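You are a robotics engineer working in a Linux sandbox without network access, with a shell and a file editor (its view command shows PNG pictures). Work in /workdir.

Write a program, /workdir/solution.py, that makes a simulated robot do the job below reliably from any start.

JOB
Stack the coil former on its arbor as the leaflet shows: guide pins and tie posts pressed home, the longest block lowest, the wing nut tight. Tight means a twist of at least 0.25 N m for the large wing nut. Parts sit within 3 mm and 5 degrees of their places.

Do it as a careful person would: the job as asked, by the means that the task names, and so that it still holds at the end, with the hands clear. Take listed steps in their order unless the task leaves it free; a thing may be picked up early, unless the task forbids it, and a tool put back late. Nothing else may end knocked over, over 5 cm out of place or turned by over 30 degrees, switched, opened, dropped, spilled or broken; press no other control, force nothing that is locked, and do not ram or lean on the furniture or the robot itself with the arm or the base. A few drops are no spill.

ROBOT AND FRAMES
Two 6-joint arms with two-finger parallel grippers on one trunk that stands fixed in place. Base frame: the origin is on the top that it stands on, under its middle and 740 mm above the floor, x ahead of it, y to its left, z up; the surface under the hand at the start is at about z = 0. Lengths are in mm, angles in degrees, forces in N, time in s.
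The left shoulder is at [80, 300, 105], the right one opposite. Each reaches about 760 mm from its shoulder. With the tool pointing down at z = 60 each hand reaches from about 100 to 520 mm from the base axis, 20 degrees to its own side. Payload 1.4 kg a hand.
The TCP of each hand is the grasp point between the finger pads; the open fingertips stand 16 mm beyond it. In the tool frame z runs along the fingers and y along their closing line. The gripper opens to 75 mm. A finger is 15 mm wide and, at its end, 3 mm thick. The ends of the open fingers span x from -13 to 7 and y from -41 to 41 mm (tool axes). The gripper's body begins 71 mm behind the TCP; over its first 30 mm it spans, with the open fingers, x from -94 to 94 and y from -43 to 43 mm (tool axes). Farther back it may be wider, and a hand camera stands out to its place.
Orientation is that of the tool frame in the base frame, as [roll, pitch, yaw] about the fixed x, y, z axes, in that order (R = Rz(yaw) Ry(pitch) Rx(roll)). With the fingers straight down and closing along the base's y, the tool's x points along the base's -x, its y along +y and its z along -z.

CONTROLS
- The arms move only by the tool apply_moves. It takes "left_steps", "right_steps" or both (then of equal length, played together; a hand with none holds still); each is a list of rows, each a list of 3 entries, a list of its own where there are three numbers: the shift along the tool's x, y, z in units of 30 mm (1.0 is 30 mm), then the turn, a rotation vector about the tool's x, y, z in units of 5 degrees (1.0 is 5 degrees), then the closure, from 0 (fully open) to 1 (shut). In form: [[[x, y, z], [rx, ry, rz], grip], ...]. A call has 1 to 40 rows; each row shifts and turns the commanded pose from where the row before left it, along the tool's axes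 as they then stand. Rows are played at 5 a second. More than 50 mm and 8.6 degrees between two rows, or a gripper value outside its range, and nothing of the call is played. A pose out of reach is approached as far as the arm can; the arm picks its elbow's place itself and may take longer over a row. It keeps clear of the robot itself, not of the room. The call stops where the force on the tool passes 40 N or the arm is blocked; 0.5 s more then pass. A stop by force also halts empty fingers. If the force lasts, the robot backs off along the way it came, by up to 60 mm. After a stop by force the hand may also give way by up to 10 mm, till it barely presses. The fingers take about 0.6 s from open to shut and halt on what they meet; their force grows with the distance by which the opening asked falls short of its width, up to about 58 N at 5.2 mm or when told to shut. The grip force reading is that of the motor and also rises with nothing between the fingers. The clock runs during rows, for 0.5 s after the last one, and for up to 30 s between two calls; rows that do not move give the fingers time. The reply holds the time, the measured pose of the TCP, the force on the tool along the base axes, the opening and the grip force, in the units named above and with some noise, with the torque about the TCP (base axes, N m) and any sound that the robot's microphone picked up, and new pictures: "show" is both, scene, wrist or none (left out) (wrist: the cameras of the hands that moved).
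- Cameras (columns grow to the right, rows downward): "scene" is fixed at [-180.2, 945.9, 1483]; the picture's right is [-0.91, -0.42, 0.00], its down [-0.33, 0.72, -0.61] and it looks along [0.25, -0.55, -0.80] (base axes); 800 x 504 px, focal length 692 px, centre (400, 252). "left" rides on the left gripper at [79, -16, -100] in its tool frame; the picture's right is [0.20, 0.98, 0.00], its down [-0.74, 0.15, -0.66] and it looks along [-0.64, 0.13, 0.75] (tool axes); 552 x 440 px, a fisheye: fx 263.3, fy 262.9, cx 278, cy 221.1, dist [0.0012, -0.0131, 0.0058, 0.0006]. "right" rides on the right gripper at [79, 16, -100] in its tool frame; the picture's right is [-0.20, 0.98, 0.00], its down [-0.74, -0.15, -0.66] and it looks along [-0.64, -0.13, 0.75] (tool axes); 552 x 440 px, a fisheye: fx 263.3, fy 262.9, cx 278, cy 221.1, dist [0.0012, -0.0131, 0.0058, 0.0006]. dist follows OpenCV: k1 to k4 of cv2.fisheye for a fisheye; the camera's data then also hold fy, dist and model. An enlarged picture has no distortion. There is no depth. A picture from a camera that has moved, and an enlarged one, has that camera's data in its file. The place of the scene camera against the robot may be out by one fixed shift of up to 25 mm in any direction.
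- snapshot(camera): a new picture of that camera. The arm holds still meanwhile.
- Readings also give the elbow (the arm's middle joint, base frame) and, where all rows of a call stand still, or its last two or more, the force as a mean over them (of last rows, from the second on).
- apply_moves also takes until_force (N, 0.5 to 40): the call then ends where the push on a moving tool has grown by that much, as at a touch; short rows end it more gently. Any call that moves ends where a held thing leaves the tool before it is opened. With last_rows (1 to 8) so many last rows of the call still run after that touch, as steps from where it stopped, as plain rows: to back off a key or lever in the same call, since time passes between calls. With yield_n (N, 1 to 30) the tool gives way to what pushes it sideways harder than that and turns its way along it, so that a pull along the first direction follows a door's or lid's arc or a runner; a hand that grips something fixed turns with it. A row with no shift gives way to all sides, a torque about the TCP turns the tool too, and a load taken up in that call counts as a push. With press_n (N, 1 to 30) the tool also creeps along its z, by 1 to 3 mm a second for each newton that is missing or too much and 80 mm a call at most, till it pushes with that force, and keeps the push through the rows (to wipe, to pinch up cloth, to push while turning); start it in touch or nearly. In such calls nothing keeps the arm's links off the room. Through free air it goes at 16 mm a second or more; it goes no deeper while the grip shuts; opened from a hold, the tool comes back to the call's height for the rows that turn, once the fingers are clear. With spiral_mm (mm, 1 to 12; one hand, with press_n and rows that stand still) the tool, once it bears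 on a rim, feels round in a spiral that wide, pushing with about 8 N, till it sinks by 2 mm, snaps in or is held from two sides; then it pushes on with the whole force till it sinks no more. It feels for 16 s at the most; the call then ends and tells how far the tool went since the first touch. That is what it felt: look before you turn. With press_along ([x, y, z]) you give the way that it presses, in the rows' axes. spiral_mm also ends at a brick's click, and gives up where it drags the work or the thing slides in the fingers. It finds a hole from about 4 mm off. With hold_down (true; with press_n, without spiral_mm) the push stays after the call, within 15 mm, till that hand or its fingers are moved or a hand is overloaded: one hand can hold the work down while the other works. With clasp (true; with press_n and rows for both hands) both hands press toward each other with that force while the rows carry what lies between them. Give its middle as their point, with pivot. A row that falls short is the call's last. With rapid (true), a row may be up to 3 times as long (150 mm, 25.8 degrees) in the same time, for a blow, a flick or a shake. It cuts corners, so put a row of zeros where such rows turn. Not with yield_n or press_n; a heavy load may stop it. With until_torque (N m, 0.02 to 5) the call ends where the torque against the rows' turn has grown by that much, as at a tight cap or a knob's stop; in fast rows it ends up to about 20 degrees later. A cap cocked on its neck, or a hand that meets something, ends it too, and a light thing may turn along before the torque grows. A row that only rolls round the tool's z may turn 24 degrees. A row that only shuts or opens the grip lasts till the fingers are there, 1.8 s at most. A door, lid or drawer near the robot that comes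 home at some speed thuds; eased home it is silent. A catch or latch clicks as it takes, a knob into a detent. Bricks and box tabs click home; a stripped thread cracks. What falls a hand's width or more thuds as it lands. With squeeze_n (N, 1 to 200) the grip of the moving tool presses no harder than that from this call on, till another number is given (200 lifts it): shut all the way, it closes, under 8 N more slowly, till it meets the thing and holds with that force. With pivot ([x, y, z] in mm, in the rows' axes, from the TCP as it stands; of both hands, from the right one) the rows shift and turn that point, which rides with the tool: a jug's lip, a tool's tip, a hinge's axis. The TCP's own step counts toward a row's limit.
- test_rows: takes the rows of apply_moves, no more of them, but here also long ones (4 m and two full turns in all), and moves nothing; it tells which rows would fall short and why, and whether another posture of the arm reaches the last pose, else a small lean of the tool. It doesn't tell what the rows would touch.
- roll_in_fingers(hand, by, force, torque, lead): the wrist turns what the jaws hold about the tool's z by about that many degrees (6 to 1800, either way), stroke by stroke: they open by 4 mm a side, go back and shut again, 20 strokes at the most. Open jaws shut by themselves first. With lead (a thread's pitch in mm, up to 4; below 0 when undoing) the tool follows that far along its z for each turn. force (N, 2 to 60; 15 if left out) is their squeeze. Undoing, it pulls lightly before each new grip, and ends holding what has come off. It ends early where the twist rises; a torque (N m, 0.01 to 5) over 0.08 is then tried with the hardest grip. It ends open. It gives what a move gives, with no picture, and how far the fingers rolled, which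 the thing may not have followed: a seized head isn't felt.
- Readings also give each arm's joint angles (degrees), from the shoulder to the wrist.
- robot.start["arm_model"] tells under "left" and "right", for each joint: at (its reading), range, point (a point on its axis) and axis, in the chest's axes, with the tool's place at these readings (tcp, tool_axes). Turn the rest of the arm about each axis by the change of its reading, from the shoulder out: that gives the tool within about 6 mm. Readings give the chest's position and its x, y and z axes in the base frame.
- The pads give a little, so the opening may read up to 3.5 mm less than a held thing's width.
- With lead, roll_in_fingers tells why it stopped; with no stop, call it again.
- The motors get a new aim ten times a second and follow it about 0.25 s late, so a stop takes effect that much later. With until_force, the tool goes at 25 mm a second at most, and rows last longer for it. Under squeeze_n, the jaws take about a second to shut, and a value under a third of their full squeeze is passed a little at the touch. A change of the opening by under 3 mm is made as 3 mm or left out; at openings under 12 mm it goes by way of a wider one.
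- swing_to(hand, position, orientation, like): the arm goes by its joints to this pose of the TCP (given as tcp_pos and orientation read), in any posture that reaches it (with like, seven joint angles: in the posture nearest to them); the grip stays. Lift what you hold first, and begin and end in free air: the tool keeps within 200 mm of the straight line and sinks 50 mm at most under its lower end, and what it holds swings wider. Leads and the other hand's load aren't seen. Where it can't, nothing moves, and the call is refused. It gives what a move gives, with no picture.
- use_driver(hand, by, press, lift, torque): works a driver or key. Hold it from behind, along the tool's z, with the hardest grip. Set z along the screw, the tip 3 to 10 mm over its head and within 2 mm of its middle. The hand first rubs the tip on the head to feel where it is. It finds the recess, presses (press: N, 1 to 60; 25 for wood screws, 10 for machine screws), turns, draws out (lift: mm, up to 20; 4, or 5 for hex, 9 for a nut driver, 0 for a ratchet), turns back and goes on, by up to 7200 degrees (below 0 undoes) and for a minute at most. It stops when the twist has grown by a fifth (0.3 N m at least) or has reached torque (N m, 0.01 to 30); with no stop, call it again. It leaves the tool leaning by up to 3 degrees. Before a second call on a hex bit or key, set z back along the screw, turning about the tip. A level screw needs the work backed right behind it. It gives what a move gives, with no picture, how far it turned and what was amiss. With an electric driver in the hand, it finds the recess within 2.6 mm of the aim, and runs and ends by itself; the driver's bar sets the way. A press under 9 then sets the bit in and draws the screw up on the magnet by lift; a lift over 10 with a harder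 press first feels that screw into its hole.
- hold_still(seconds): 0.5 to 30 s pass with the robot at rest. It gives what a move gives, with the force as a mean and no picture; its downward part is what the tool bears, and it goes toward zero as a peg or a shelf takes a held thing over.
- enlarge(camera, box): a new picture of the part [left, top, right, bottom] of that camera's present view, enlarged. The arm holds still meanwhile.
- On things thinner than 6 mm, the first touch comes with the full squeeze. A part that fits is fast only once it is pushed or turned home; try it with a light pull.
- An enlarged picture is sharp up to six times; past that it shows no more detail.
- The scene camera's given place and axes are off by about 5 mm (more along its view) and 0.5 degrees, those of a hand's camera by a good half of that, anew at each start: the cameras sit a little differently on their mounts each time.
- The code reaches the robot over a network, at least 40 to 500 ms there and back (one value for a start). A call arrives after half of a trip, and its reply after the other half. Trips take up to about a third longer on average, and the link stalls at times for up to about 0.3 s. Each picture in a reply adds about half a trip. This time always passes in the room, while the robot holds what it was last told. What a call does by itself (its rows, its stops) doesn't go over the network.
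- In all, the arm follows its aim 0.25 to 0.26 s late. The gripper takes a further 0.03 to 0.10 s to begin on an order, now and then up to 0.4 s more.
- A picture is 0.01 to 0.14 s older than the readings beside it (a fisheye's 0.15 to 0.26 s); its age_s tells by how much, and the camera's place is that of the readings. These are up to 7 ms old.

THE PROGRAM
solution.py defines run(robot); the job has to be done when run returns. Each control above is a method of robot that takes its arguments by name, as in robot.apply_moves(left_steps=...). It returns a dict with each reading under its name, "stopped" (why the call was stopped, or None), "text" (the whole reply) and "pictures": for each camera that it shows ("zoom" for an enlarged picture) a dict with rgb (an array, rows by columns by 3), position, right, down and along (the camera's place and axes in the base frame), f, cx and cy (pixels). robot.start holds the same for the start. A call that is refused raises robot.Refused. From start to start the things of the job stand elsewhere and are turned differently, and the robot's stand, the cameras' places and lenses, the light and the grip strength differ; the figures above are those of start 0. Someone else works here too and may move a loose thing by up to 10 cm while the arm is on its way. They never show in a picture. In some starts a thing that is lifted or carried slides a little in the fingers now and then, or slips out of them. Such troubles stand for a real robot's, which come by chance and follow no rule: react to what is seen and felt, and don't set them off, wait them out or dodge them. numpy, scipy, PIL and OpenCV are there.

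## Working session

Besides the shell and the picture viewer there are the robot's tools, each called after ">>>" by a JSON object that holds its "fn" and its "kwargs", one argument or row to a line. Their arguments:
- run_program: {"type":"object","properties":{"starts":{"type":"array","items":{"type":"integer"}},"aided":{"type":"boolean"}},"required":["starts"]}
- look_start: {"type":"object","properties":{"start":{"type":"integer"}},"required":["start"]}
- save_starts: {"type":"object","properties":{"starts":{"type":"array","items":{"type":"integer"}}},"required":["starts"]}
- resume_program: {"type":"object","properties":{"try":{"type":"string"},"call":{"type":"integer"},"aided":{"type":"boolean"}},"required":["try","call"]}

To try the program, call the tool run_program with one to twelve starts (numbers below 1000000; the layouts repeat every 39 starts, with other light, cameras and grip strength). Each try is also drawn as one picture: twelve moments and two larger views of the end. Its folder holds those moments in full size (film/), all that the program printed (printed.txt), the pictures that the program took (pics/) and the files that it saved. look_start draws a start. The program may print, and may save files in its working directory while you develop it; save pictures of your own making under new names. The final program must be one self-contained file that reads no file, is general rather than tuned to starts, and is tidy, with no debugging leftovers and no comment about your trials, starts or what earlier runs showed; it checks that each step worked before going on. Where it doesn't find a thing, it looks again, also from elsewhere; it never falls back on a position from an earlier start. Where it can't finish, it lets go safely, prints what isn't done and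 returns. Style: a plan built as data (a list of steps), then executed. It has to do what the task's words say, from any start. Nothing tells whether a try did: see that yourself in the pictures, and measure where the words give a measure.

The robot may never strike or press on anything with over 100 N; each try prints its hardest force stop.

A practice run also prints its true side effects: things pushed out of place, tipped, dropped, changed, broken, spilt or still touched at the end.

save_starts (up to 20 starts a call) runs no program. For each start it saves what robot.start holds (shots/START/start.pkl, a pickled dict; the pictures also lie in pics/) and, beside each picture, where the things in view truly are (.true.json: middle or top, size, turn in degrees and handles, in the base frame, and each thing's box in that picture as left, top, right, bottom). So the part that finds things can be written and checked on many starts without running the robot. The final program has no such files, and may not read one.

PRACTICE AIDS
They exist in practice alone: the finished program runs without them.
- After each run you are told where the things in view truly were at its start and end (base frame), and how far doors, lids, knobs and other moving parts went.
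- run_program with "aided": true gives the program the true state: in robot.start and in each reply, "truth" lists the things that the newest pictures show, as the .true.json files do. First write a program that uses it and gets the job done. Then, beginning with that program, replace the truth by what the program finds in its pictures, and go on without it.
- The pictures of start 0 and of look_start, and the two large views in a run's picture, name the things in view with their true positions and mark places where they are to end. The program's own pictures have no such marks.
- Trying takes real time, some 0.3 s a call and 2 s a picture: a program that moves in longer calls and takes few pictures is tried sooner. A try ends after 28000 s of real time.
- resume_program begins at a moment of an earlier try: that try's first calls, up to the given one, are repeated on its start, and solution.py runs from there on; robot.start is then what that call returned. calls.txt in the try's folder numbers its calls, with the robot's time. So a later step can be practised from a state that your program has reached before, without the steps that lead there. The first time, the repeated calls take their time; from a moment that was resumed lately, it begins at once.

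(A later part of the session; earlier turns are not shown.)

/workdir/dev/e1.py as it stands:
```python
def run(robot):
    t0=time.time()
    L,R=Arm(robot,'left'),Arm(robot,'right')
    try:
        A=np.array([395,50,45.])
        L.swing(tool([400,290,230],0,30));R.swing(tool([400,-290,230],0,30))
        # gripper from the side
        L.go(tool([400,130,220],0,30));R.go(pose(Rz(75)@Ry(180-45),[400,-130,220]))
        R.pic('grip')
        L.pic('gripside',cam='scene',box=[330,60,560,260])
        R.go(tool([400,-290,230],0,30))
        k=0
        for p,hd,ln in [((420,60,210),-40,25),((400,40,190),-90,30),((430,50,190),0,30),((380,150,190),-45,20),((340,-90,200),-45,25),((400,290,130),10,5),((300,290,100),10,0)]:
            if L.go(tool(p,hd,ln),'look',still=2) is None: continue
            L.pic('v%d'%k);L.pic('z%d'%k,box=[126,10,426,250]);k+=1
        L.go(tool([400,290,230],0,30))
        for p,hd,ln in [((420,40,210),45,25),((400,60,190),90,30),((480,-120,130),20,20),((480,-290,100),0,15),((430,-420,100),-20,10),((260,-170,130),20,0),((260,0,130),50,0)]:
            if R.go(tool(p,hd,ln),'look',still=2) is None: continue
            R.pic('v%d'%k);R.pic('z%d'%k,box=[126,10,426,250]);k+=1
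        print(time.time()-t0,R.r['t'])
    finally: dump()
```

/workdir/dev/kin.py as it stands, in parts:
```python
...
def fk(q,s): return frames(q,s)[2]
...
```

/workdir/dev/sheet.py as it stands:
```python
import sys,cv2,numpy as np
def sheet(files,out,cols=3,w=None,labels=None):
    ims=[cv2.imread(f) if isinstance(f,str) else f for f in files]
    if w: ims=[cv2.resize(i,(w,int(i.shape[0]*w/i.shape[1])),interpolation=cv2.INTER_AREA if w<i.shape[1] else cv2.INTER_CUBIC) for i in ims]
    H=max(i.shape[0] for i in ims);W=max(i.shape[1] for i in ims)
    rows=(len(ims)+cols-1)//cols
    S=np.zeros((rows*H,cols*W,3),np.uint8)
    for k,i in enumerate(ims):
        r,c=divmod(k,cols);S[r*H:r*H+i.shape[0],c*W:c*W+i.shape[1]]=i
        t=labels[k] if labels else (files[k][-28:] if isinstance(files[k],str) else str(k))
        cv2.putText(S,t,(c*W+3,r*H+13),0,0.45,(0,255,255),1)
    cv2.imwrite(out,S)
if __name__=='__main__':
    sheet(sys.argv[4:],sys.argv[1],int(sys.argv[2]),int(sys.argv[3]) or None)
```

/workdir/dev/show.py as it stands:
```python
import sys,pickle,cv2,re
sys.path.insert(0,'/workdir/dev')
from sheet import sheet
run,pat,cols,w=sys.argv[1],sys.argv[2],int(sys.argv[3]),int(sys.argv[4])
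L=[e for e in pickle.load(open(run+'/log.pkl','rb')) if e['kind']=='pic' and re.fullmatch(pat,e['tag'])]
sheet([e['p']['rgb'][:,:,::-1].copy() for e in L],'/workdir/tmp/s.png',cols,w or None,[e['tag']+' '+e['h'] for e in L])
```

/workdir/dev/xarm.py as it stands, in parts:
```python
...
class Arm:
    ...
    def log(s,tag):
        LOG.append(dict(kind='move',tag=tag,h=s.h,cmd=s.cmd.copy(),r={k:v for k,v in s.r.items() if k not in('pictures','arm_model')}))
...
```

View /workdir/tmp/s.png

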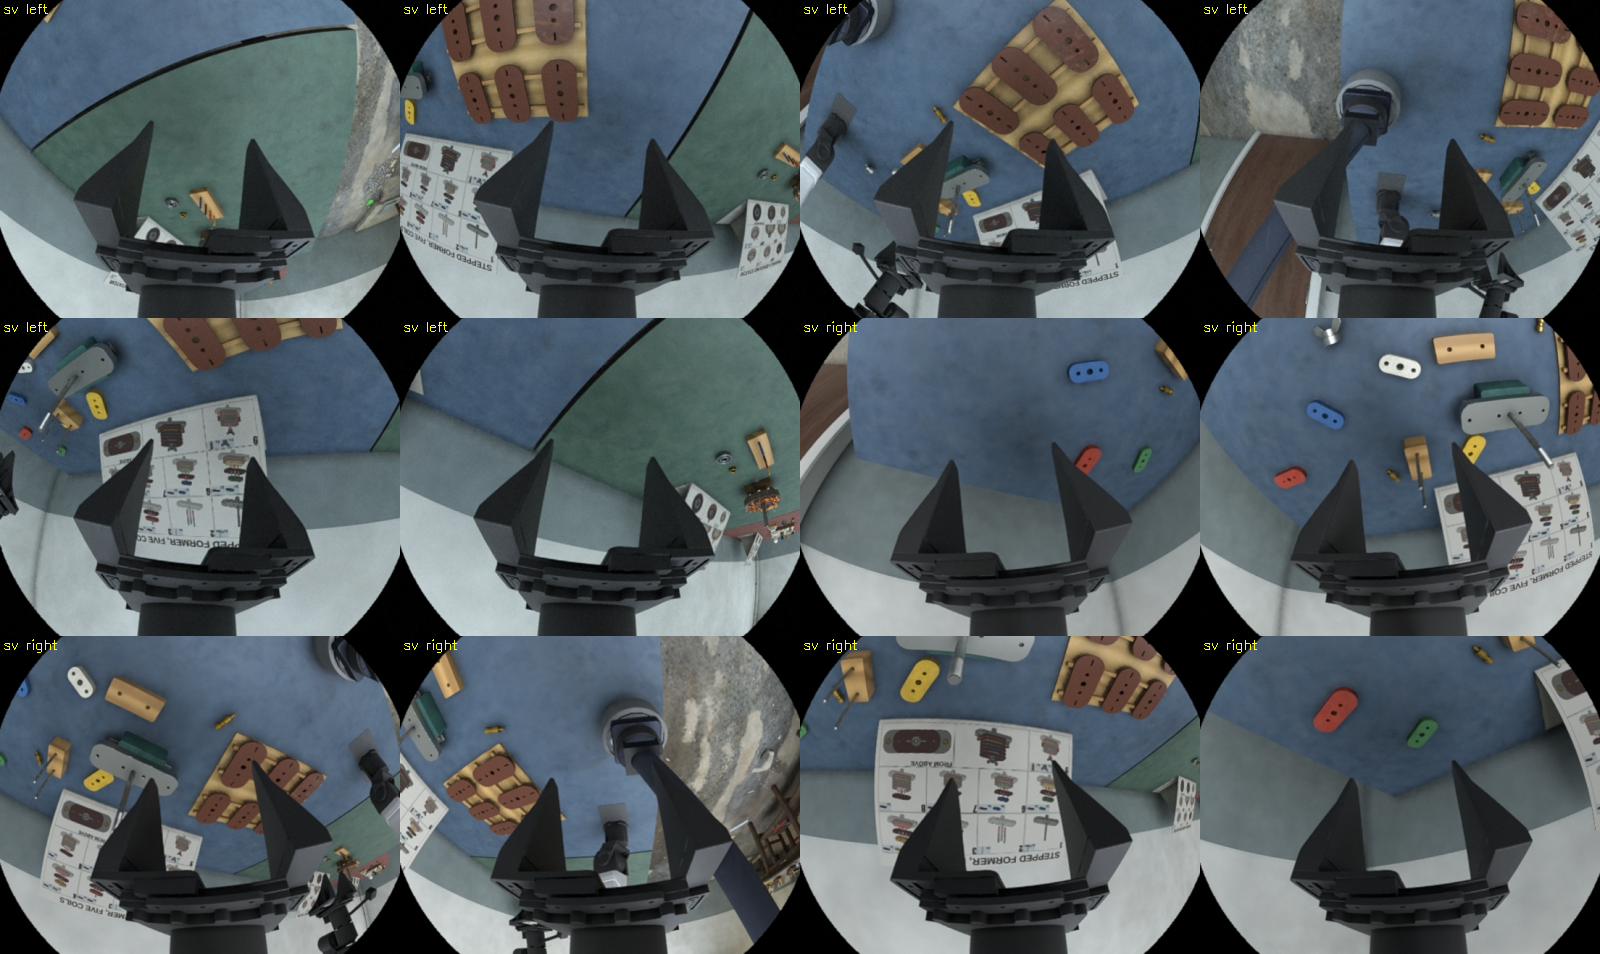

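```bash
cd /workdir && python3 - <<'E'
import json,glob,collections
D=collections.defaultdict(list)
for f in glob.glob('shots/*/pics/*.true.json'):
    j=json.load(open(f))
    for t in (j if isinstance(j,list) else j.get('things',j)):
        D[t['name']].append((f.split('/')[1],t))
for k,v in D.items(): print(k,len(v),{a:b for a,b in v[0][1].items() if a not in('name',)})
E
grep -rhoE "(pin block|post block|ribbed plate rest|leaflet|socket)[^;]{0,120}" runs/*/*.txt | sort | uniq | head -20
python3 dev/show.py runs/006_start12 'z(0|2|6|8)|v(1|7)' 3 500
```

```text
cheek plate 684 {'centre': [245.0, 207.0, 17.0], 'size': [116.0, 56.0, 5.0], 'yaw': 13.0, 'tilt': 0, 'foot_top_z': [14.0, 19.0], 'box': [266, 348, 328, 400]}
red former block 114 {'centre': [448.0, -602.0, 6.0], 'size': [100.0, 44.0, 12.0], 'yaw': 96.0, 'tilt': 0, 'foot_top_z': [0.0, 12.0], 'box': [492, 68, 507, 83]}
yellow former block 114 {'centre': [488.0, -194.0, 6.0], 'size': [90.0, 40.0, 12.0], 'yaw': -28.0, 'tilt': 0, 'foot_top_z': [0.0, 12.0], 'box': [356, 141, 379, 179]}
green former block 114 {'centre': [599.0, -527.0, 6.0], 'size': [80.0, 36.0, 12.0], 'yaw': 117.0, 'tilt': 0, 'foot_top_z': [0.0, 12.0], 'box': [436, 40, 450, 63]}
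blue former block 111 {'centre': [334.0, -429.0, 6.0], 'size': [70.0, 32.0, 12.0], 'yaw': -142.0, 'tilt': 0, 'foot_top_z': [0.0, 12.0], 'box': [481, 129, 515, 146]}
white former block 114 {'centre': [293.0, -288.0, 6.0], 'size': [60.0, 28.0, 12.0], 'yaw': -121.0, 'tilt': 0, 'foot_top_z': [0.0, 12.0], 'box': [453, 179, 483, 197]}
guide pin 228 {'centre': [445.0, -298.0, 59.0], 'size': [6.0, 6.0, 108.0], 'yaw': -91.0, 'tilt': 2, 'foot_top_z': [5.0, 113.0]}
brass tie post 222 {'centre': [235.0, -48.0, 7.0], 'size': [13.0, 13.0, 40.0], 'yaw': 168.0, 'tilt': 90, 'foot_top_z': [0.0, 13.0], 'box': [397, 273, 411, 292]}
large wing nut 114 {'centre': [209.0, -366.0, 11.0], 'size': [50.0, 25.0, 36.0], 'yaw': -91.0, 'tilt': 91, 'foot_top_z': [-10.0, 33.0], 'box': [514, 178, 537, 199]}
ribbed plate rest 3 {'centre': [346.0, 266.0, 7.0], 'size': [260.0, 250.0, 14.0], 'yaw': -87.0, 'tilt': 0, 'foot_top_z': [0.0, 14.0], 'box': [133, 319, 430, 489]}
pin block 6 {'centre': [326.0, -219.0, 15.0], 'size': [40.0, 85.0, 30.0], 'yaw': -103.0, 'tilt': 0, 'foot_top_z': [0.0, 30.0], 'box': [412, 208, 453, 241]}
```

View /workdir/tmp/s.png

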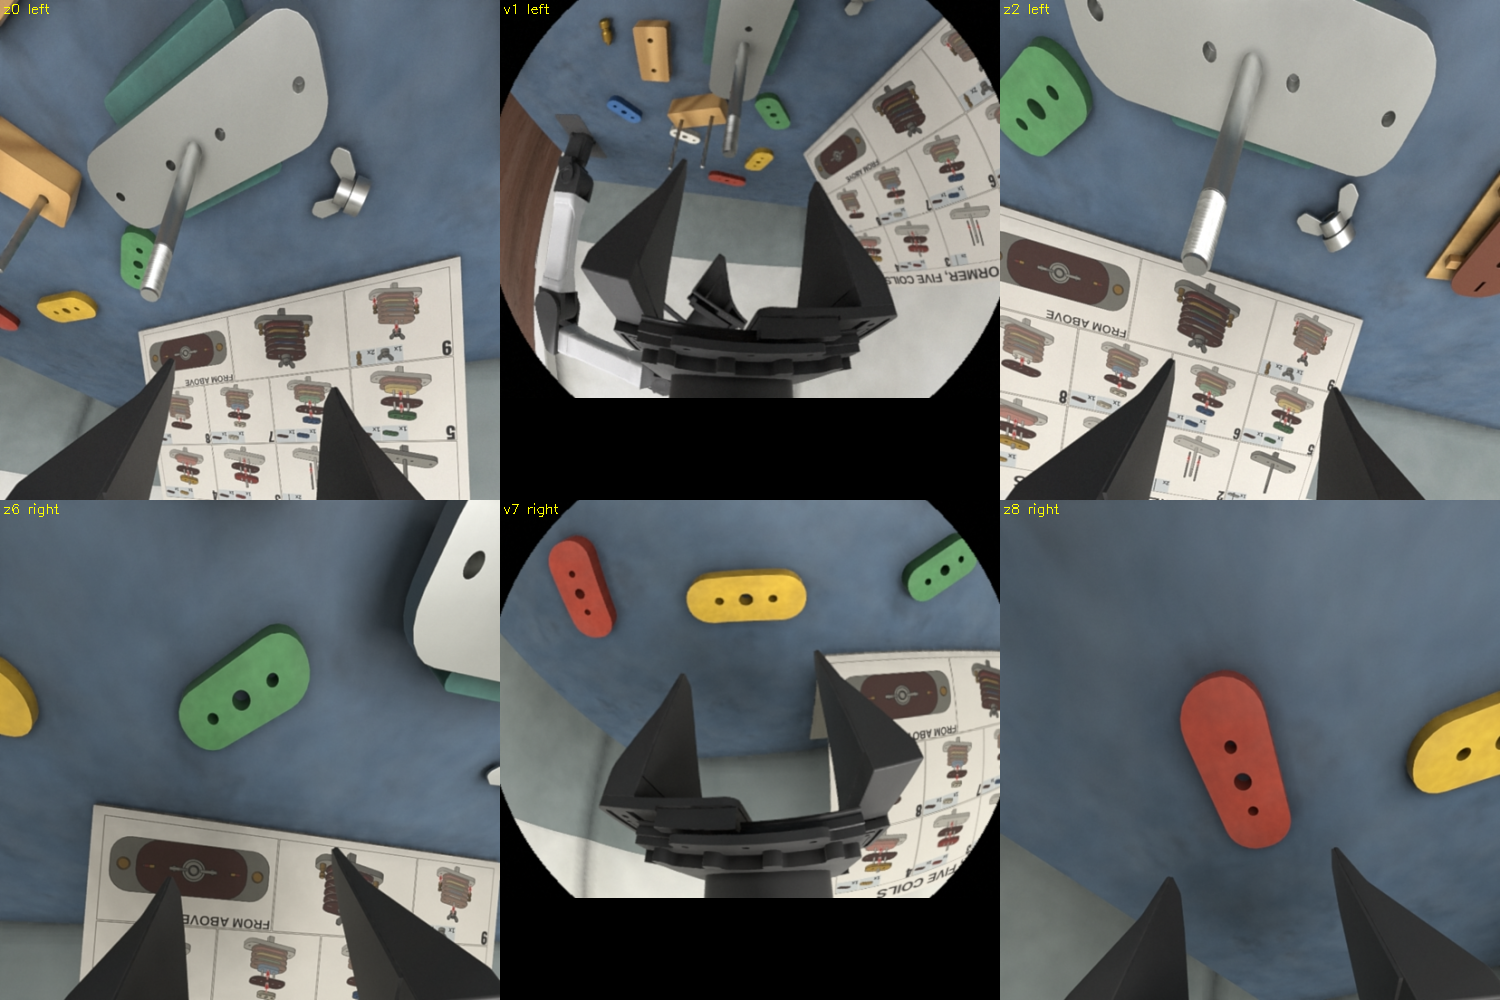

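```bash
cd /workdir && df -h . | tail -1 && du -sh runs shots && ls runs/009_start3 runs/009_start3/pics | head -50 && cat runs/009_start3/pics/$(ls runs/009_start3/pics | grep json | tail -1) && head -8 runs/009_start3/calls.txt && cat dev/e4.py && python3 - <<'E'
import pickle
L=pickle.load(open('/workdir/runs/009_start3/log.pkl','rb'))
print([e for e in L if e['kind']=='move'][3]['r']['text'])
p=[e for e in L if e['kind']=='pic'][0]['p'];print({k:v for k,v in p.items() if k!='rgb'})
E
```

```text
/dev/vda        252G  2.0G   80G   3% /
454M	runs
145M	shots
runs/009_start3:
calls.txt
film
film.png
log.pkl
pics
printed.txt
solution.py

runs/009_start3/pics:
000_left.json
000_left.png
000_right.json
000_right.png
000_scene.json
000_scene.png
052_left.json
052_left.png
055_left.json
055_left.png
057_left.json
057_left.png
060_left.json
060_left.png
062_left.json
062_left.png
065_left.json
065_left.png
068_right.json
068_right.png
071_right.json
071_right.png
073_right.json
073_right.png
076_right.json
076_right.png
078_right.json
078_right.png
081_right.json
081_right.png
{"position": [348.2, -419.7, 261.9], "right": [0.5791, 0.8116, 0.0775], "down": [0.2934, -0.2961, 0.9089], "along": [0.7606, -0.5037, -0.4096], "f": 263.3, "cx": 278.0, "cy": 221.1, "fy": 262.9, "dist": [0.0012, -0.0131, 0.0058, 0.0006], "model": "fisheye", "age_s": 0.227}1 1.1 s swing_to
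2 2.3 s swing_to
3 4.2 s apply_moves
4 6.0 s apply_moves
5 7.9 s apply_moves
6 9.8 s apply_moves
7 11.7 s apply_moves
8 13.6 s apply_moves
def run(robot):
    t0=time.time()
    L,R=Arm(robot,'left'),Arm(robot,'right')
    rng=np.random.default_rng(1)
    try:
        L.swing(tool([400,290,200],0,30));R.swing(tool([400,-290,200],0,30))
        d=np.array([.35,1.0,.8,.65,.6,.5])
        for mode,n in (('A',3),('B',6),('C',2)):
          for trial in range(2):
            T=tool([380+rng.uniform(-20,20),-300+rng.uniform(-60,60),190],rng.uniform(-50,50),28);q=ik(T,-1)
            ex=np.array([1.5,-1.5,-2,3,2,2.]);e=-d*np.sign(ex)
            out=[]
            for it in range(5):
                qs=[q+ex+d*np.sign(ex)]*2+[q+ex*(1-(i+1)/n)+e for i in range(n)]+[q+e]*1
                if it==0: R.goq(qs[0])
                R.play([fk(x,-1) for x in qs]);err=q-R.q
                out.append((R.T-T)[:3,3]);e=e+err*(1 if it==0 else .5)
                if trial==0: print(mode,err,(R.T-T)[:3,3])
            print(mode,'e',e,'xy',np.linalg.norm(np.array(out)[:,:2],axis=1))
        print(time.time()-t0,R.r['t'])
        for a in (L,R):
            s=a.s
            for j1,r,z,hd,ln in [(-55,260,200,0,8),(0,260,200,0,8),(50,260,205,0,10),(95,250,205,0,10),(30,430,230,0,28),(-25,430,200,0,25)]:
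                ang=-s*j1;p=np.array([60,300*s,0])+Rz(ang)@[r,0,z]
                if a.go(tool(p,ang-s*hd,ln),still=2) is not None: a.pic('sv')
            a.go(tool([300,400*s,200],20*s,15))
    finally: dump()
t: 6.0
left_tcp_pos: [398.2, 290.7, 207.3]
left_orientation: [-179.6, 30.8, -179.9]
left_ft_force: [-0.1, 0.2, 1.2]
left_torque: [-0.02, 0.02, -0.03]
left_grip_width: 75.1
left_grasp_force: 0.0
left_joint angles: [1.6, -2.1, 0.0, 90.4, 61.0, 90.5, 1.4]
left_elbow: [70.0, 300.0, 369.0]
right_tcp_pos: [381.0, -245.1, 188.5]
right_orientation: [-179.5, 27.9, 144.5]
right_ft_force: [1.1, 0.2, 0.6]
right_torque: [-0.06, 0.01, -0.03]
right_grip_width: 75.1
right_grasp_force: 0.0
right_joint angles: [15.2, 2.6, 0.0, 87.9, 71.3, 111.5, 47.3]
right_elbow: [90.8, -292.0, 369.0]
right joints allow a turn about the tool's z of: [70.0, -170.0]
chest position: [0.1, 0.1, 104.9]
chest axes: [[1.0, 0.0, 0.0], [0.0, 1.0, 0.0], [0.0, 0.0, 1.0]]
{'position': array([167.3, 427.8, 285.9]), 'right': array([-0.9182,  0.3956, -0.0182]), 'down': array([0.2451, 0.6036, 0.7587]), 'along': array([ 0.3112,  0.6923, -0.6512]), 'f': 263.3, 'cx': 278.0, 'cy': 221.1, 'fy': 262.9, 'dist': array([ 0.0012, -0.0131,  0.0058,  0.0006]), 'model': 'fisheye', 'age_s': 0.221}
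```

```bash
cd /workdir && cat dev/m3.py | head -70; grep -n "v0\|views\|tool(" dev/e1.py | head -20
```

```text
exec(open('/workdir/dev/vis0.py').read())
for run in ('007_start8','007_start7'):
    L=pickle.load(open(f'/workdir/runs/{run}/log.pkl','rb'))
    print(run)
    for e in [e for e in L if e['tag']=='ramp'][::1 if run[-1]=='8' else 2]:
        r=e['r'];qc=ik(e['cmd'],1);q=ik(pose(rpy(r['left_orientation']),r['left_tcp_pos']),1)
        J=jac(q,1);tau=J[:3].T@np.array(r['left_mean force'])/RAD/1000+J[3:].T@np.array(r['left_torque'])
        print(qc[0].round(1),qc-q,tau)
6:        L.swing(tool([400,290,230],0,30));R.swing(tool([400,-290,230],0,30))
8:        L.go(tool([400,130,220],0,30));R.go(pose(Rz(75)@Ry(180-45),[400,-130,220]))
11:        R.go(tool([400,-290,230],0,30))
14:            if L.go(tool(p,hd,ln),'look',still=2) is None: continue
16:        L.go(tool([400,290,230],0,30))
18:            if R.go(tool(p,hd,ln),'look',still=2) is None: continue
```

```bash
cd /workdir && wc -l dev/m*.py && cat dev/m2.py | head -60 && sed -n 1,18p dev/e1.py
```

```text
   20 dev/m1.py
   26 dev/m2.py
    8 dev/m3.py
   38 dev/m4.py
   27 dev/m5.py
   18 dev/m6.py
   17 dev/m7.py
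  154 total
exec(open('/workdir/dev/vis0.py').read())
def shaft(cam,r,z0,z1,n=12,x=0):
    v=unit([cam[0]-x,cam[1],0]);d=np.hypot(cam[0]-x,cam[1]);c=r/d;s=np.sqrt(1-c*c);w=np.array([-v[1],v[0],0])
    z=np.linspace(z0,z1,n)[:,None]*[0,0,1.]+[x,0,0]
    return np.vstack([z+r*(c*v+s*w),z+r*(c*v-s*w)]),np.tile([0,0,1.],(2*n,1))
def arbor(T,d):
    L,W,r,hd,px,pd,H,sd,td,th=d;cam=inv(T)[:3,3]
    parts=[outline(L,W,r,0),ring(20,0,0,hd/2),ring(-20,0,0,hd/2),ring(px,0,0,pd/2),ring(-px,0,0,pd/2),ring(0,0,H,td/2)]
    P=np.vstack([a for a,b in parts]);N=tang(np.vstack([b for a,b in parts]));m=np.ones(len(P),bool)
    a,b=outline(L,W,r,-th);P=np.vstack([P,a]);N=np.vstack([N,tang(b)]);m=np.r_[m,((cam-a)*b).sum(1)>30]
    a,b=shaft(cam,sd/2,5,88);P=np.vstack([P,a]);N=np.vstack([N,b]);m=np.r_[m,np.ones(len(a),bool)]
    return apply(T,P),N@T[:3,:3].T,m
V=[(pics('007_start12','arbor')[0]['p'],[(68+148*.952,671-480),(323+141,872-480),(157+141,742-480),(231+141,799-480),(214+141,641-480)],.952),
 (pics('007_start10','arbor')[0]['p'],[(1543-1440+141,1343-960),(1745-1440+141,1263-960),(1619-1440+141,1313-960),(1677-1440+141,1290-960),(1648-1440+141,1034-960)],.952),
 (pics('007_start12','z0')[0]['p'],[(757-480,753-480),(605-480,824-480),(693-480,783-480),(650-480,803-480),(640-480,945-480)],480/552)]
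X=np.array([[-70,0,0],[70,0,0],[-20,0,0],[20,0,0],[0,0,125.]])
T0=[]
for p,uv,k in V:
    uv=np.array(uv)/k;C=inv(cam_pose(p));a,b=hit(p,uv[:2],42);print(a,b,np.linalg.norm(a-b))
    T=C@pose(Rz(np.arctan2(*(b-a)[1::-1])/RAD),(a+b)/2)
    o=least_squares(lambda x:(project(p,apply(T@d6(x),X))-uv).ravel(),np.zeros(6));T0.append(T@d6(o.x));print(o.x,o.fun)
ps=[v[0] for v in V]
f=lambda x:[arbor(T@d6(x[10+6*i:16+6*i]),x[:10]) for i,T in enumerate(T0)]
x,r,n=fit(f,[170,56,24,6.4,70,6.4,125,10,8,12]+[0]*18,ps,(12,8,5,3,2,2));print(x[:10],r,n)
for i,T in enumerate(T0): print((cam_pose(ps[i])@T@d6(x[10+6*i:16+6*i]))[:3].round(3))
sheet([draw(p,P,m,1) for p,(P,_,m) in zip(ps,f(x))],'/workdir/tmp/s.png',3)
def run(robot):
    t0=time.time()
    L,R=Arm(robot,'left'),Arm(robot,'right')
    try:
        A=np.array([395,50,45.])
        L.swing(tool([400,290,230],0,30));R.swing(tool([400,-290,230],0,30))
        # gripper from the side
        L.go(tool([400,130,220],0,30));R.go(pose(Rz(75)@Ry(180-45),[400,-130,220]))
        R.pic('grip')
        L.pic('gripside',cam='scene',box=[330,60,560,260])
        R.go(tool([400,-290,230],0,30))
        k=0
        for p,hd,ln in [((420,60,210),-40,25),((400,40,190),-90,30),((430,50,190),0,30),((380,150,190),-45,20),((340,-90,200),-45,25),((400,290,130),10,5),((300,290,100),10,0)]:
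            if L.go(tool(p,hd,ln),'look',still=2) is None: continue
            L.pic('v%d'%k);L.pic('z%d'%k,box=[126,10,426,250]);k+=1
        L.go(tool([400,290,230],0,30))
        for p,hd,ln in [((420,40,210),45,25),((400,60,190),90,30),((480,-120,130),20,20),((480,-290,100),0,15),((430,-420,100),-20,10),((260,-170,130),20,0),((260,0,130),50,0)]:
            if R.go(tool(p,hd,ln),'look',still=2) is None: continue
```

```bash
mkdir -p /workdir/src && cd /workdir/src && cat > 10_geometry.py <<'E'
"""Stack the coil former on its arbor as the leaflet shows.

The hand cameras find every part by colour and fit its known shape to the edges in the picture.  Sightings of
the arbor correct the arms' readings as the work goes on.  Grips and paths are searched in a model of the table,
and each step of PLAN is checked by sight before the next begins.

Lengths are in mm, angles in degrees, forces in N.  A pose is a 4 x 4 matrix; most helpers take stacks of them.
"""
import functools
import itertools
import math
from dataclasses import dataclass, field

import cv2
import numpy as np
from scipy.spatial import ConvexHull
from scipy.spatial.transform import Rotation

# ---------------------------------------------------------------------------------------------------- geometry

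RAD = math.pi / 180
X, Y, Z = 0, 1, 2
inverse = np.linalg.inv


class Setback(Exception):
    """An attempt did not work; the message tells why."""


def norm(vectors):
    return np.linalg.norm(vectors, axis=-1)


def unit(vectors):
    return vectors / (norm(vectors)[..., None] + 1e-12)


def grid(*values):
    """All combinations of the values, as one flat array for each of them."""
    return [axis.ravel() for axis in np.meshgrid(*values, indexing="ij")]


def shift(x=0.0, y=0.0, z=0.0):
    offset = np.stack(np.broadcast_arrays(x, y, z), -1)
    pose = np.zeros(offset.shape[:-1] + (4, 4)) + np.eye(4)
    pose[..., :3, 3] = offset
    return pose


def turn(axis, degrees):
    angle = np.asarray(degrees, float) * RAD
    pose = np.zeros(angle.shape + (4, 4)) + np.eye(4)
    i, j = (axis + 1) % 3, (axis + 2) % 3
    pose[..., i, i] = pose[..., j, j] = np.cos(angle)
    pose[..., j, i], pose[..., i, j] = np.sin(angle), -np.sin(angle)
    return pose


def twist(motion):
    """The pose for a shift and a rotation vector, six numbers in all."""
    motion = np.asarray(motion, float)
    pose = shift(*np.moveaxis(motion[..., :3], -1, 0))
    rotation = Rotation.from_rotvec(motion[..., 3:].reshape(-1, 3), degrees=True)
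    pose[..., :3, :3] = rotation.as_matrix().reshape(pose.shape[:-2] + (3, 3))
    return pose


def untwist(pose):
    vector = Rotation.from_matrix(pose[..., :3, :3].reshape(-1, 3, 3)).as_rotvec(degrees=True)
    return np.concatenate([where(pose), vector.reshape(pose.shape[:-2] + (3,))], -1)


def where(pose):
    return pose[..., :3, 3]


def carry(pose, points):
    return np.asarray(points, float) @ pose[:3, :3].T + pose[:3, 3]


def yaw_of(pose, axis=X):
    return np.degrees(np.arctan2(pose[..., 1, axis], pose[..., 0, axis]))


def between(start, end, fractions):
    """Poses on the straight way from one pose to another."""
    return start @ twist(np.outer(fractions, untwist(inverse(start) @ end)))


def tool_pose(heading, lean, roll=0.0):
    """Fingers down, camera looking along the heading; a lean swings the fingers ahead and lowers the camera."""
    return turn(Z, heading) @ turn(Y, 180 - np.asarray(lean, float)) @ turn(X, roll)


E
cat > 20_shapes.py <<'E'
# ------------------------------------------------------------------------------------------------------ shapes

def box(xs, ys, zs):
    return np.column_stack(grid(xs, ys, zs)).astype(float)


def slab(length, width, radius, low, high):
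    """The corners of a plate with rounded ends."""
    angles = np.linspace(0, 90, 9) * RAD
    quarter = np.column_stack([length / 2 - radius * (1 - np.cos(angles)), width / 2 - radius * (1 - np.sin(angles))])
    return np.array([[sx * x, sy * y, z] for x, y in quarter for sx in (1, -1) for sy in (1, -1) for z in (low, high)])


def lathe(*profile):
    """The corners of a turned piece, from (radius, height) pairs."""
    angles = np.arange(0, 360, 15) * RAD
    return np.array([[r * math.cos(a), r * math.sin(a), z] for r, z in profile for a in angles])


class Shape:
    """A body of convex pieces, with samples of its edges (to see it) and of its surface (to avoid it).

    An edge sample holds a point, the edge's direction and the normals of the two faces that meet there.
    Holes are given as (x, z, diameter) of their rims, which lie in faces that look up or down.
    """

    def __init__(self, pieces, holes=(), step=3.0, spacing=5.0):
        self.hulls = [ConvexHull(corners) for corners in pieces]
        planes = [np.unique(hull.equations.round(4), axis=0) for hull in self.hulls]
        self.planes = np.vstack(planes)
        self.firsts = np.cumsum([0] + [len(p) for p in planes[:-1]])
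        self.corners = np.vstack([hull.points[hull.vertices] for hull in self.hulls])
        self.middle = (self.corners.min(0) + self.corners.max(0)) / 2
        self.radius = norm(self.corners - self.middle).max()
        self.holes, self.step, self.spacing = holes, step, spacing

    @functools.cached_property
    def edges(self):
        samples = []
        for hull in self.hulls:
            normals = hull.equations[:, :3]
            for i, k in np.ndindex(hull.neighbors.shape):
                j = hull.neighbors[i, k]
                if i < j and normals[i] @ normals[j] < 0.9999:
                    a, b = hull.points[np.delete(hull.simplices[i], k)]
                    count = math.ceil(norm(b - a) / self.step)
                    samples += [[a + (b - a) * (n + 0.5) / count, unit(b - a), normals[i], normals[j]]
                                for n in range(count)]
        for x, z, diameter in self.holes:
            face = [0, 0, 1 if z > self.middle[Z] or z >= self.hulls[0].max_bound[Z] else -1]
            for rim in turn(Z, np.arange(0, 360, 22.5)):
                samples.append([rim[:3, X] * diameter / 2 + [x, 0, z], rim[:3, Y], face, face])
        return np.array(samples, float)

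    @functools.cached_property
    def cloud(self):
        points = [self.corners, self.edges[:, 0]]
        random = np.random.default_rng(0)
        for hull in self.hulls:
            for a, b, c in hull.points[hull.simplices]:
                count = int(4 * norm(np.cross(b - a, c - a)) / self.spacing ** 2)
                points.append(random.dirichlet((1, 1, 1), count) @ [a, b, c])
        points = np.vstack(points)
        return points[np.unique(np.floor(points / self.spacing), axis=0, return_index=True)[1]]

    def distance(self, points):
        """How far each point lies outside the body, at least."""
        heights = self.planes[:, :3] @ points.T + self.planes[:, 3:]
        return np.maximum.reduceat(heights, self.firsts).min(0)

    def hides(self, eye, points, grow=0.0):
        """Which points lie behind the body, grown by so much, as seen from the eye."""
        at_eye = (self.planes[:, :3] @ eye + self.planes[:, 3] - grow)[:, None]
        at_point = self.planes[:, :3] @ points.T + self.planes[:, 3:] - grow
        crossing = at_eye / (at_eye - at_point + 1e-9)
        enter = np.where(at_eye > 0, np.where(at_point > 0, 2, crossing), 0)
        leave = np.where((at_eye <= 0) & (at_point > 0), crossing, 1)
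        return (np.maximum.reduceat(enter, self.firsts) < np.minimum.reduceat(leave, self.firsts)).any(0)

    def outline(self, eye):
        """The edge samples that face the eye: silhouettes, creases and rims of holes."""
        points, _, first, second = self.edges.swapaxes(0, 1)
        sight = unit(eye - points)
        facing = np.stack([(first * sight).sum(1), (second * sight).sum(1)])
        bend = (first * second).sum(1)
        silhouette = (facing[0] > 0) != (facing[1] > 0)
        crease = (facing.min(0) > 0) & (bend < 0.85)
        rim = (facing[0] > 0.3) & (bend > 0.99999)
        edges = self.edges[silhouette | crease | rim]
        return edges[~self.hides(eye, edges[:, 0], -0.3)]


OPEN = 75.0
FINGER = [(7, 16, 3), (-7, 16, 3), (-15, 7, 5), (-48, -33, 17), (7, -33, 17), (7, -62, 25)]
FINGER_ROOT = [(-48, -33, 17), (7, -33, 17), (-93, -58, 20), (-93, -71, 20), (7, -71, 25), (7, -62, 25)]


def finger(profile, opening, side):
    """The corners of a finger, from (x, z, thickness) along its rim."""
    return np.array([[x, side * (opening / 2 + out), z] for x, z, thick in profile for out in (0, thick)])


@functools.lru_cache(maxsize=None)
def gripper(opening, side):
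    """The gripper and its camera in the tool frame, for the left (1) or right (-1) hand."""
    fingers = [finger(part, opening, s) for part in (FINGER, FINGER_ROOT) for s in (1, -1)]
    rail = box((-95, 11), (-44, 44), (-94, -71))
    motor = box((-73, -11), (-31, 31), (-170, -94))
    camera = box((72, 104), (-16 * side - 15, -16 * side + 15), (-119, -86))
    strut = np.vstack([box((-11, -10), (-12, 12), (-134, -112)), box((80, 81), (-24, 24), (-124, -106))])
    return Shape(fingers + [rail, motor, camera, strut], step=8, spacing=10)


E
cat > 30_kinematics.py <<'E'
# -------------------------------------------------------------------------------------------------- kinematics

SHOULDER, UPPER_ARM, FOREARM, ELBOW_STEP, WRIST, HAND, TCP_STEP = 20.0, 264.0, 245.0, 60.0, 74.0, 165.7, 44.0
LOWEST = np.array([-148, -88, 22, -88, 12, -118.0])
HIGHEST = np.array([173, 118, 170, 88, 168, 118.0])
STIFFNESS = np.array([80, 80, 80, 10, 10, 10.0])                # N m per radian
FRICTION = np.array([0.5, 0.8, 0.73, 0.79, 0.8, 0.65])          # by so much a moving joint trails its aim
BACKLASH = np.array([0.17, 0.04, 0.03, 0.04, 0.10, 0.07])       # by so much more than its reading tells


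def arm_base(side):
    return np.array([60.0, 300.0 * side, 105.0])


def links(joints, side):
    """The frames after each of the six joints, and the tool's."""
    q = np.moveaxis(np.asarray(joints, float), -1, 0)
    steps = [shift(*arm_base(side)) @ turn(Z, -side * q[0]),
             shift(SHOULDER) @ turn(Y, q[1]),
             shift(z=UPPER_ARM) @ turn(Y, q[2]),
             shift(-ELBOW_STEP, 0, FOREARM) @ turn(Y, q[3]),
             shift(z=WRIST) @ turn(X, side * (90 - q[4])),
             shift(z=HAND) @ turn(Z, -side * q[5]),
             shift(TCP_STEP)]
    return np.stack(list(itertools.accumulate(steps, np.matmul)), -3)


def forward(joints, side):
    return links(joints, side)[..., -1, :, :]


def joint_axes(frames, side):
    axes = [(Z, -side), (Y, 1), (Y, 1), (Y, 1), (X, -side), (Z, -side)]
    return np.stack([sign * frames[..., n, :3, axis] for n, (axis, sign) in enumerate(axes)], -2)


def backward(pose, side):
    """The joint angles for tool poses; not a number where they lie too far."""
    along = pose[..., :3, Z]
    x, y, z = np.moveaxis(where(pose) - HAND * along - TCP_STEP * pose[..., :3, X] - arm_base(side), -1, 0)
    swing = np.arctan2(y, x)
    ahead = along[..., X] * np.cos(swing) + along[..., Y] * np.sin(swing)
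    aside = np.arcsin(np.clip(along[..., Y] * np.cos(swing) - along[..., X] * np.sin(swing), -1, 1))
    pitch = np.arctan2(ahead, along[..., Z]) % (2 * math.pi)
    out, up = np.hypot(x, y) - SHOULDER - WRIST * np.sin(pitch), z - WRIST * np.cos(pitch)
    lower = math.hypot(FOREARM, ELBOW_STEP)
    cosine = (out ** 2 + up ** 2 - UPPER_ARM ** 2 - lower ** 2) / (2 * UPPER_ARM * lower)
    bend = np.arccos(np.where(abs(cosine) <= 1, cosine, np.nan))
    shoulder = np.arctan2(out, up) - np.arctan2(lower * np.sin(bend), UPPER_ARM + lower * cosine)
    elbow = bend + math.atan2(ELBOW_STEP, FOREARM)
    wrist = (pitch - shoulder - elbow + math.pi) % (2 * math.pi) - math.pi
    rest = inverse(turn(Z, swing / RAD) @ turn(Y, pitch / RAD) @ turn(X, -aside / RAD)) @ pose
    return np.stack([-side * swing, shoulder, elbow, wrist, math.pi / 2 + side * aside,
                     -side * yaw_of(rest) * RAD], -1) / RAD


def leeway(joints):
    """How many degrees the joint that is nearest to its limit has left."""
    return np.nan_to_num(np.minimum(joints - LOWEST, HIGHEST - joints).min(-1), nan=-99)


def arm_balls(joints, side):
    """Centres of balls of ARM_RADIUS that cover the arm from the upper arm's middle to the wrist."""
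    frames = links(joints, side)
    elbow = where(frames[..., 2, :, :] @ shift(-ELBOW_STEP, 0, 50))
    spine = [where(frames[..., 1, :, :] @ shift(z=110)), where(frames[..., 2, :, :]), elbow,
             where(frames[..., 3, :, :]), where(frames[..., 4, :, :])]
    return np.stack([a + (b - a) * (n + 1) / count for a, b, count in zip(spine, spine[1:], (4, 2, 5, 2))
                     for n in range(count)], -2)


ARM_RADIUS = 48.0


class ArmModel:
    """Where the tool and its camera truly are at given readings.

    The errors are the joints' zero points, the shift of the arm's base, the camera's place on its mount and the
    joints' sag under the hand's weight.
    """

    SPREAD = np.array([2.5] * 6 + [9.0] * 3 + [3.0] * 3 + [0.4] * 3 + [0.12] * 4)

    def __init__(self, side, mount):
        self.side, self.mount = side, mount
        self.errors = np.zeros(len(self.SPREAD))

    def true_joints(self, joints, errors):
        frames = links(joints, self.side)
        levers = where(frames[..., 5:6, :, :] @ shift(z=-100)) - where(frames[..., :6, :, :])
        loads = (np.cross(levers, [0, 0, -0.01]) * joint_axes(frames, self.side)).sum(-1)
        sag = np.insert(errors[..., 15:] * [0.3, 0.3, 2, 2], [0, 4], 0, axis=-1)
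        return joints + errors[..., :6] + sag * loads

    def tool(self, joints, errors=None):
        errors = self.errors if errors is None else errors
        pose = forward(self.true_joints(joints, errors), self.side)
        pose[..., :3, 3] += errors[..., 6:9]
        return pose

    def lens(self, errors=None):
        """The camera in the tool frame."""
        return self.mount @ twist((self.errors if errors is None else errors)[..., 9:15])

    def camera(self, joints, errors=None):
        return self.tool(joints, errors) @ self.lens(errors)

    def joints(self, pose):
        wanted = backward(shift(*-self.errors[6:9]) @ pose, self.side)
        guess = wanted - self.errors[:6]
        return guess + wanted - self.true_joints(guess, self.errors)


E
cd /workdir && cat > dev/lib.py <<'E'
"""load all src modules into one namespace"""
import glob,sys,pickle,json,os,re,time
sys.path.insert(0,'/workdir/dev')
from sheet import sheet
for _f in sorted(glob.glob('/workdir/src/[0-9]*.py')):
    exec(compile(open(_f).read(),_f,'exec'))
np.set_printoptions(precision=2,suppress=True,linewidth=200)
E
python3 - <<'E'
exec(open('/workdir/dev/lib.py').read())
import kin
r=np.random.default_rng(0)
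for s in (1,-1):
    q=r.uniform([-60,-20,40,-40,30,-110],[60,60,140,80,150,110],(1000,6))
    T=forward(q,s);print(abs(T[5]-kin.fk(q[5],s)).max(),(abs(backward(T,s)-q).max(1)<1e-6).mean())
    F=links(q[5],s);print(abs(joint_axes(F,s)-kin.frames(q[5],s)[1]).max())
m=ArmModel(1,np.eye(4));m.errors=r.normal(size=19)*m.SPREAD
q=np.array([10,20,80,50,80,30.]);print(m.joints(m.tool(q))-q)
t=time.time();g=gripper(75,1);print(len(g.planes),len(g.edges),len(g.cloud),time.time()-t)
t=time.time();s=Shape([slab(116,56,24,0,5)],[(0,5,11)]);print(len(s.planes),len(s.edges),len(s.cloud),len(s.outline(np.array([100,100,100.]))),time.time()-t)
E
```

```text
5.684341886080802e-14 0.999
1.1102230246251565e-16
1.1102230246251565e-16 0.998
0.0
[ 0. -0. -0.  0. -0. -0.]
66 759 1036 0.02550363540649414
38 320 536 186 0.014871835708618164
```

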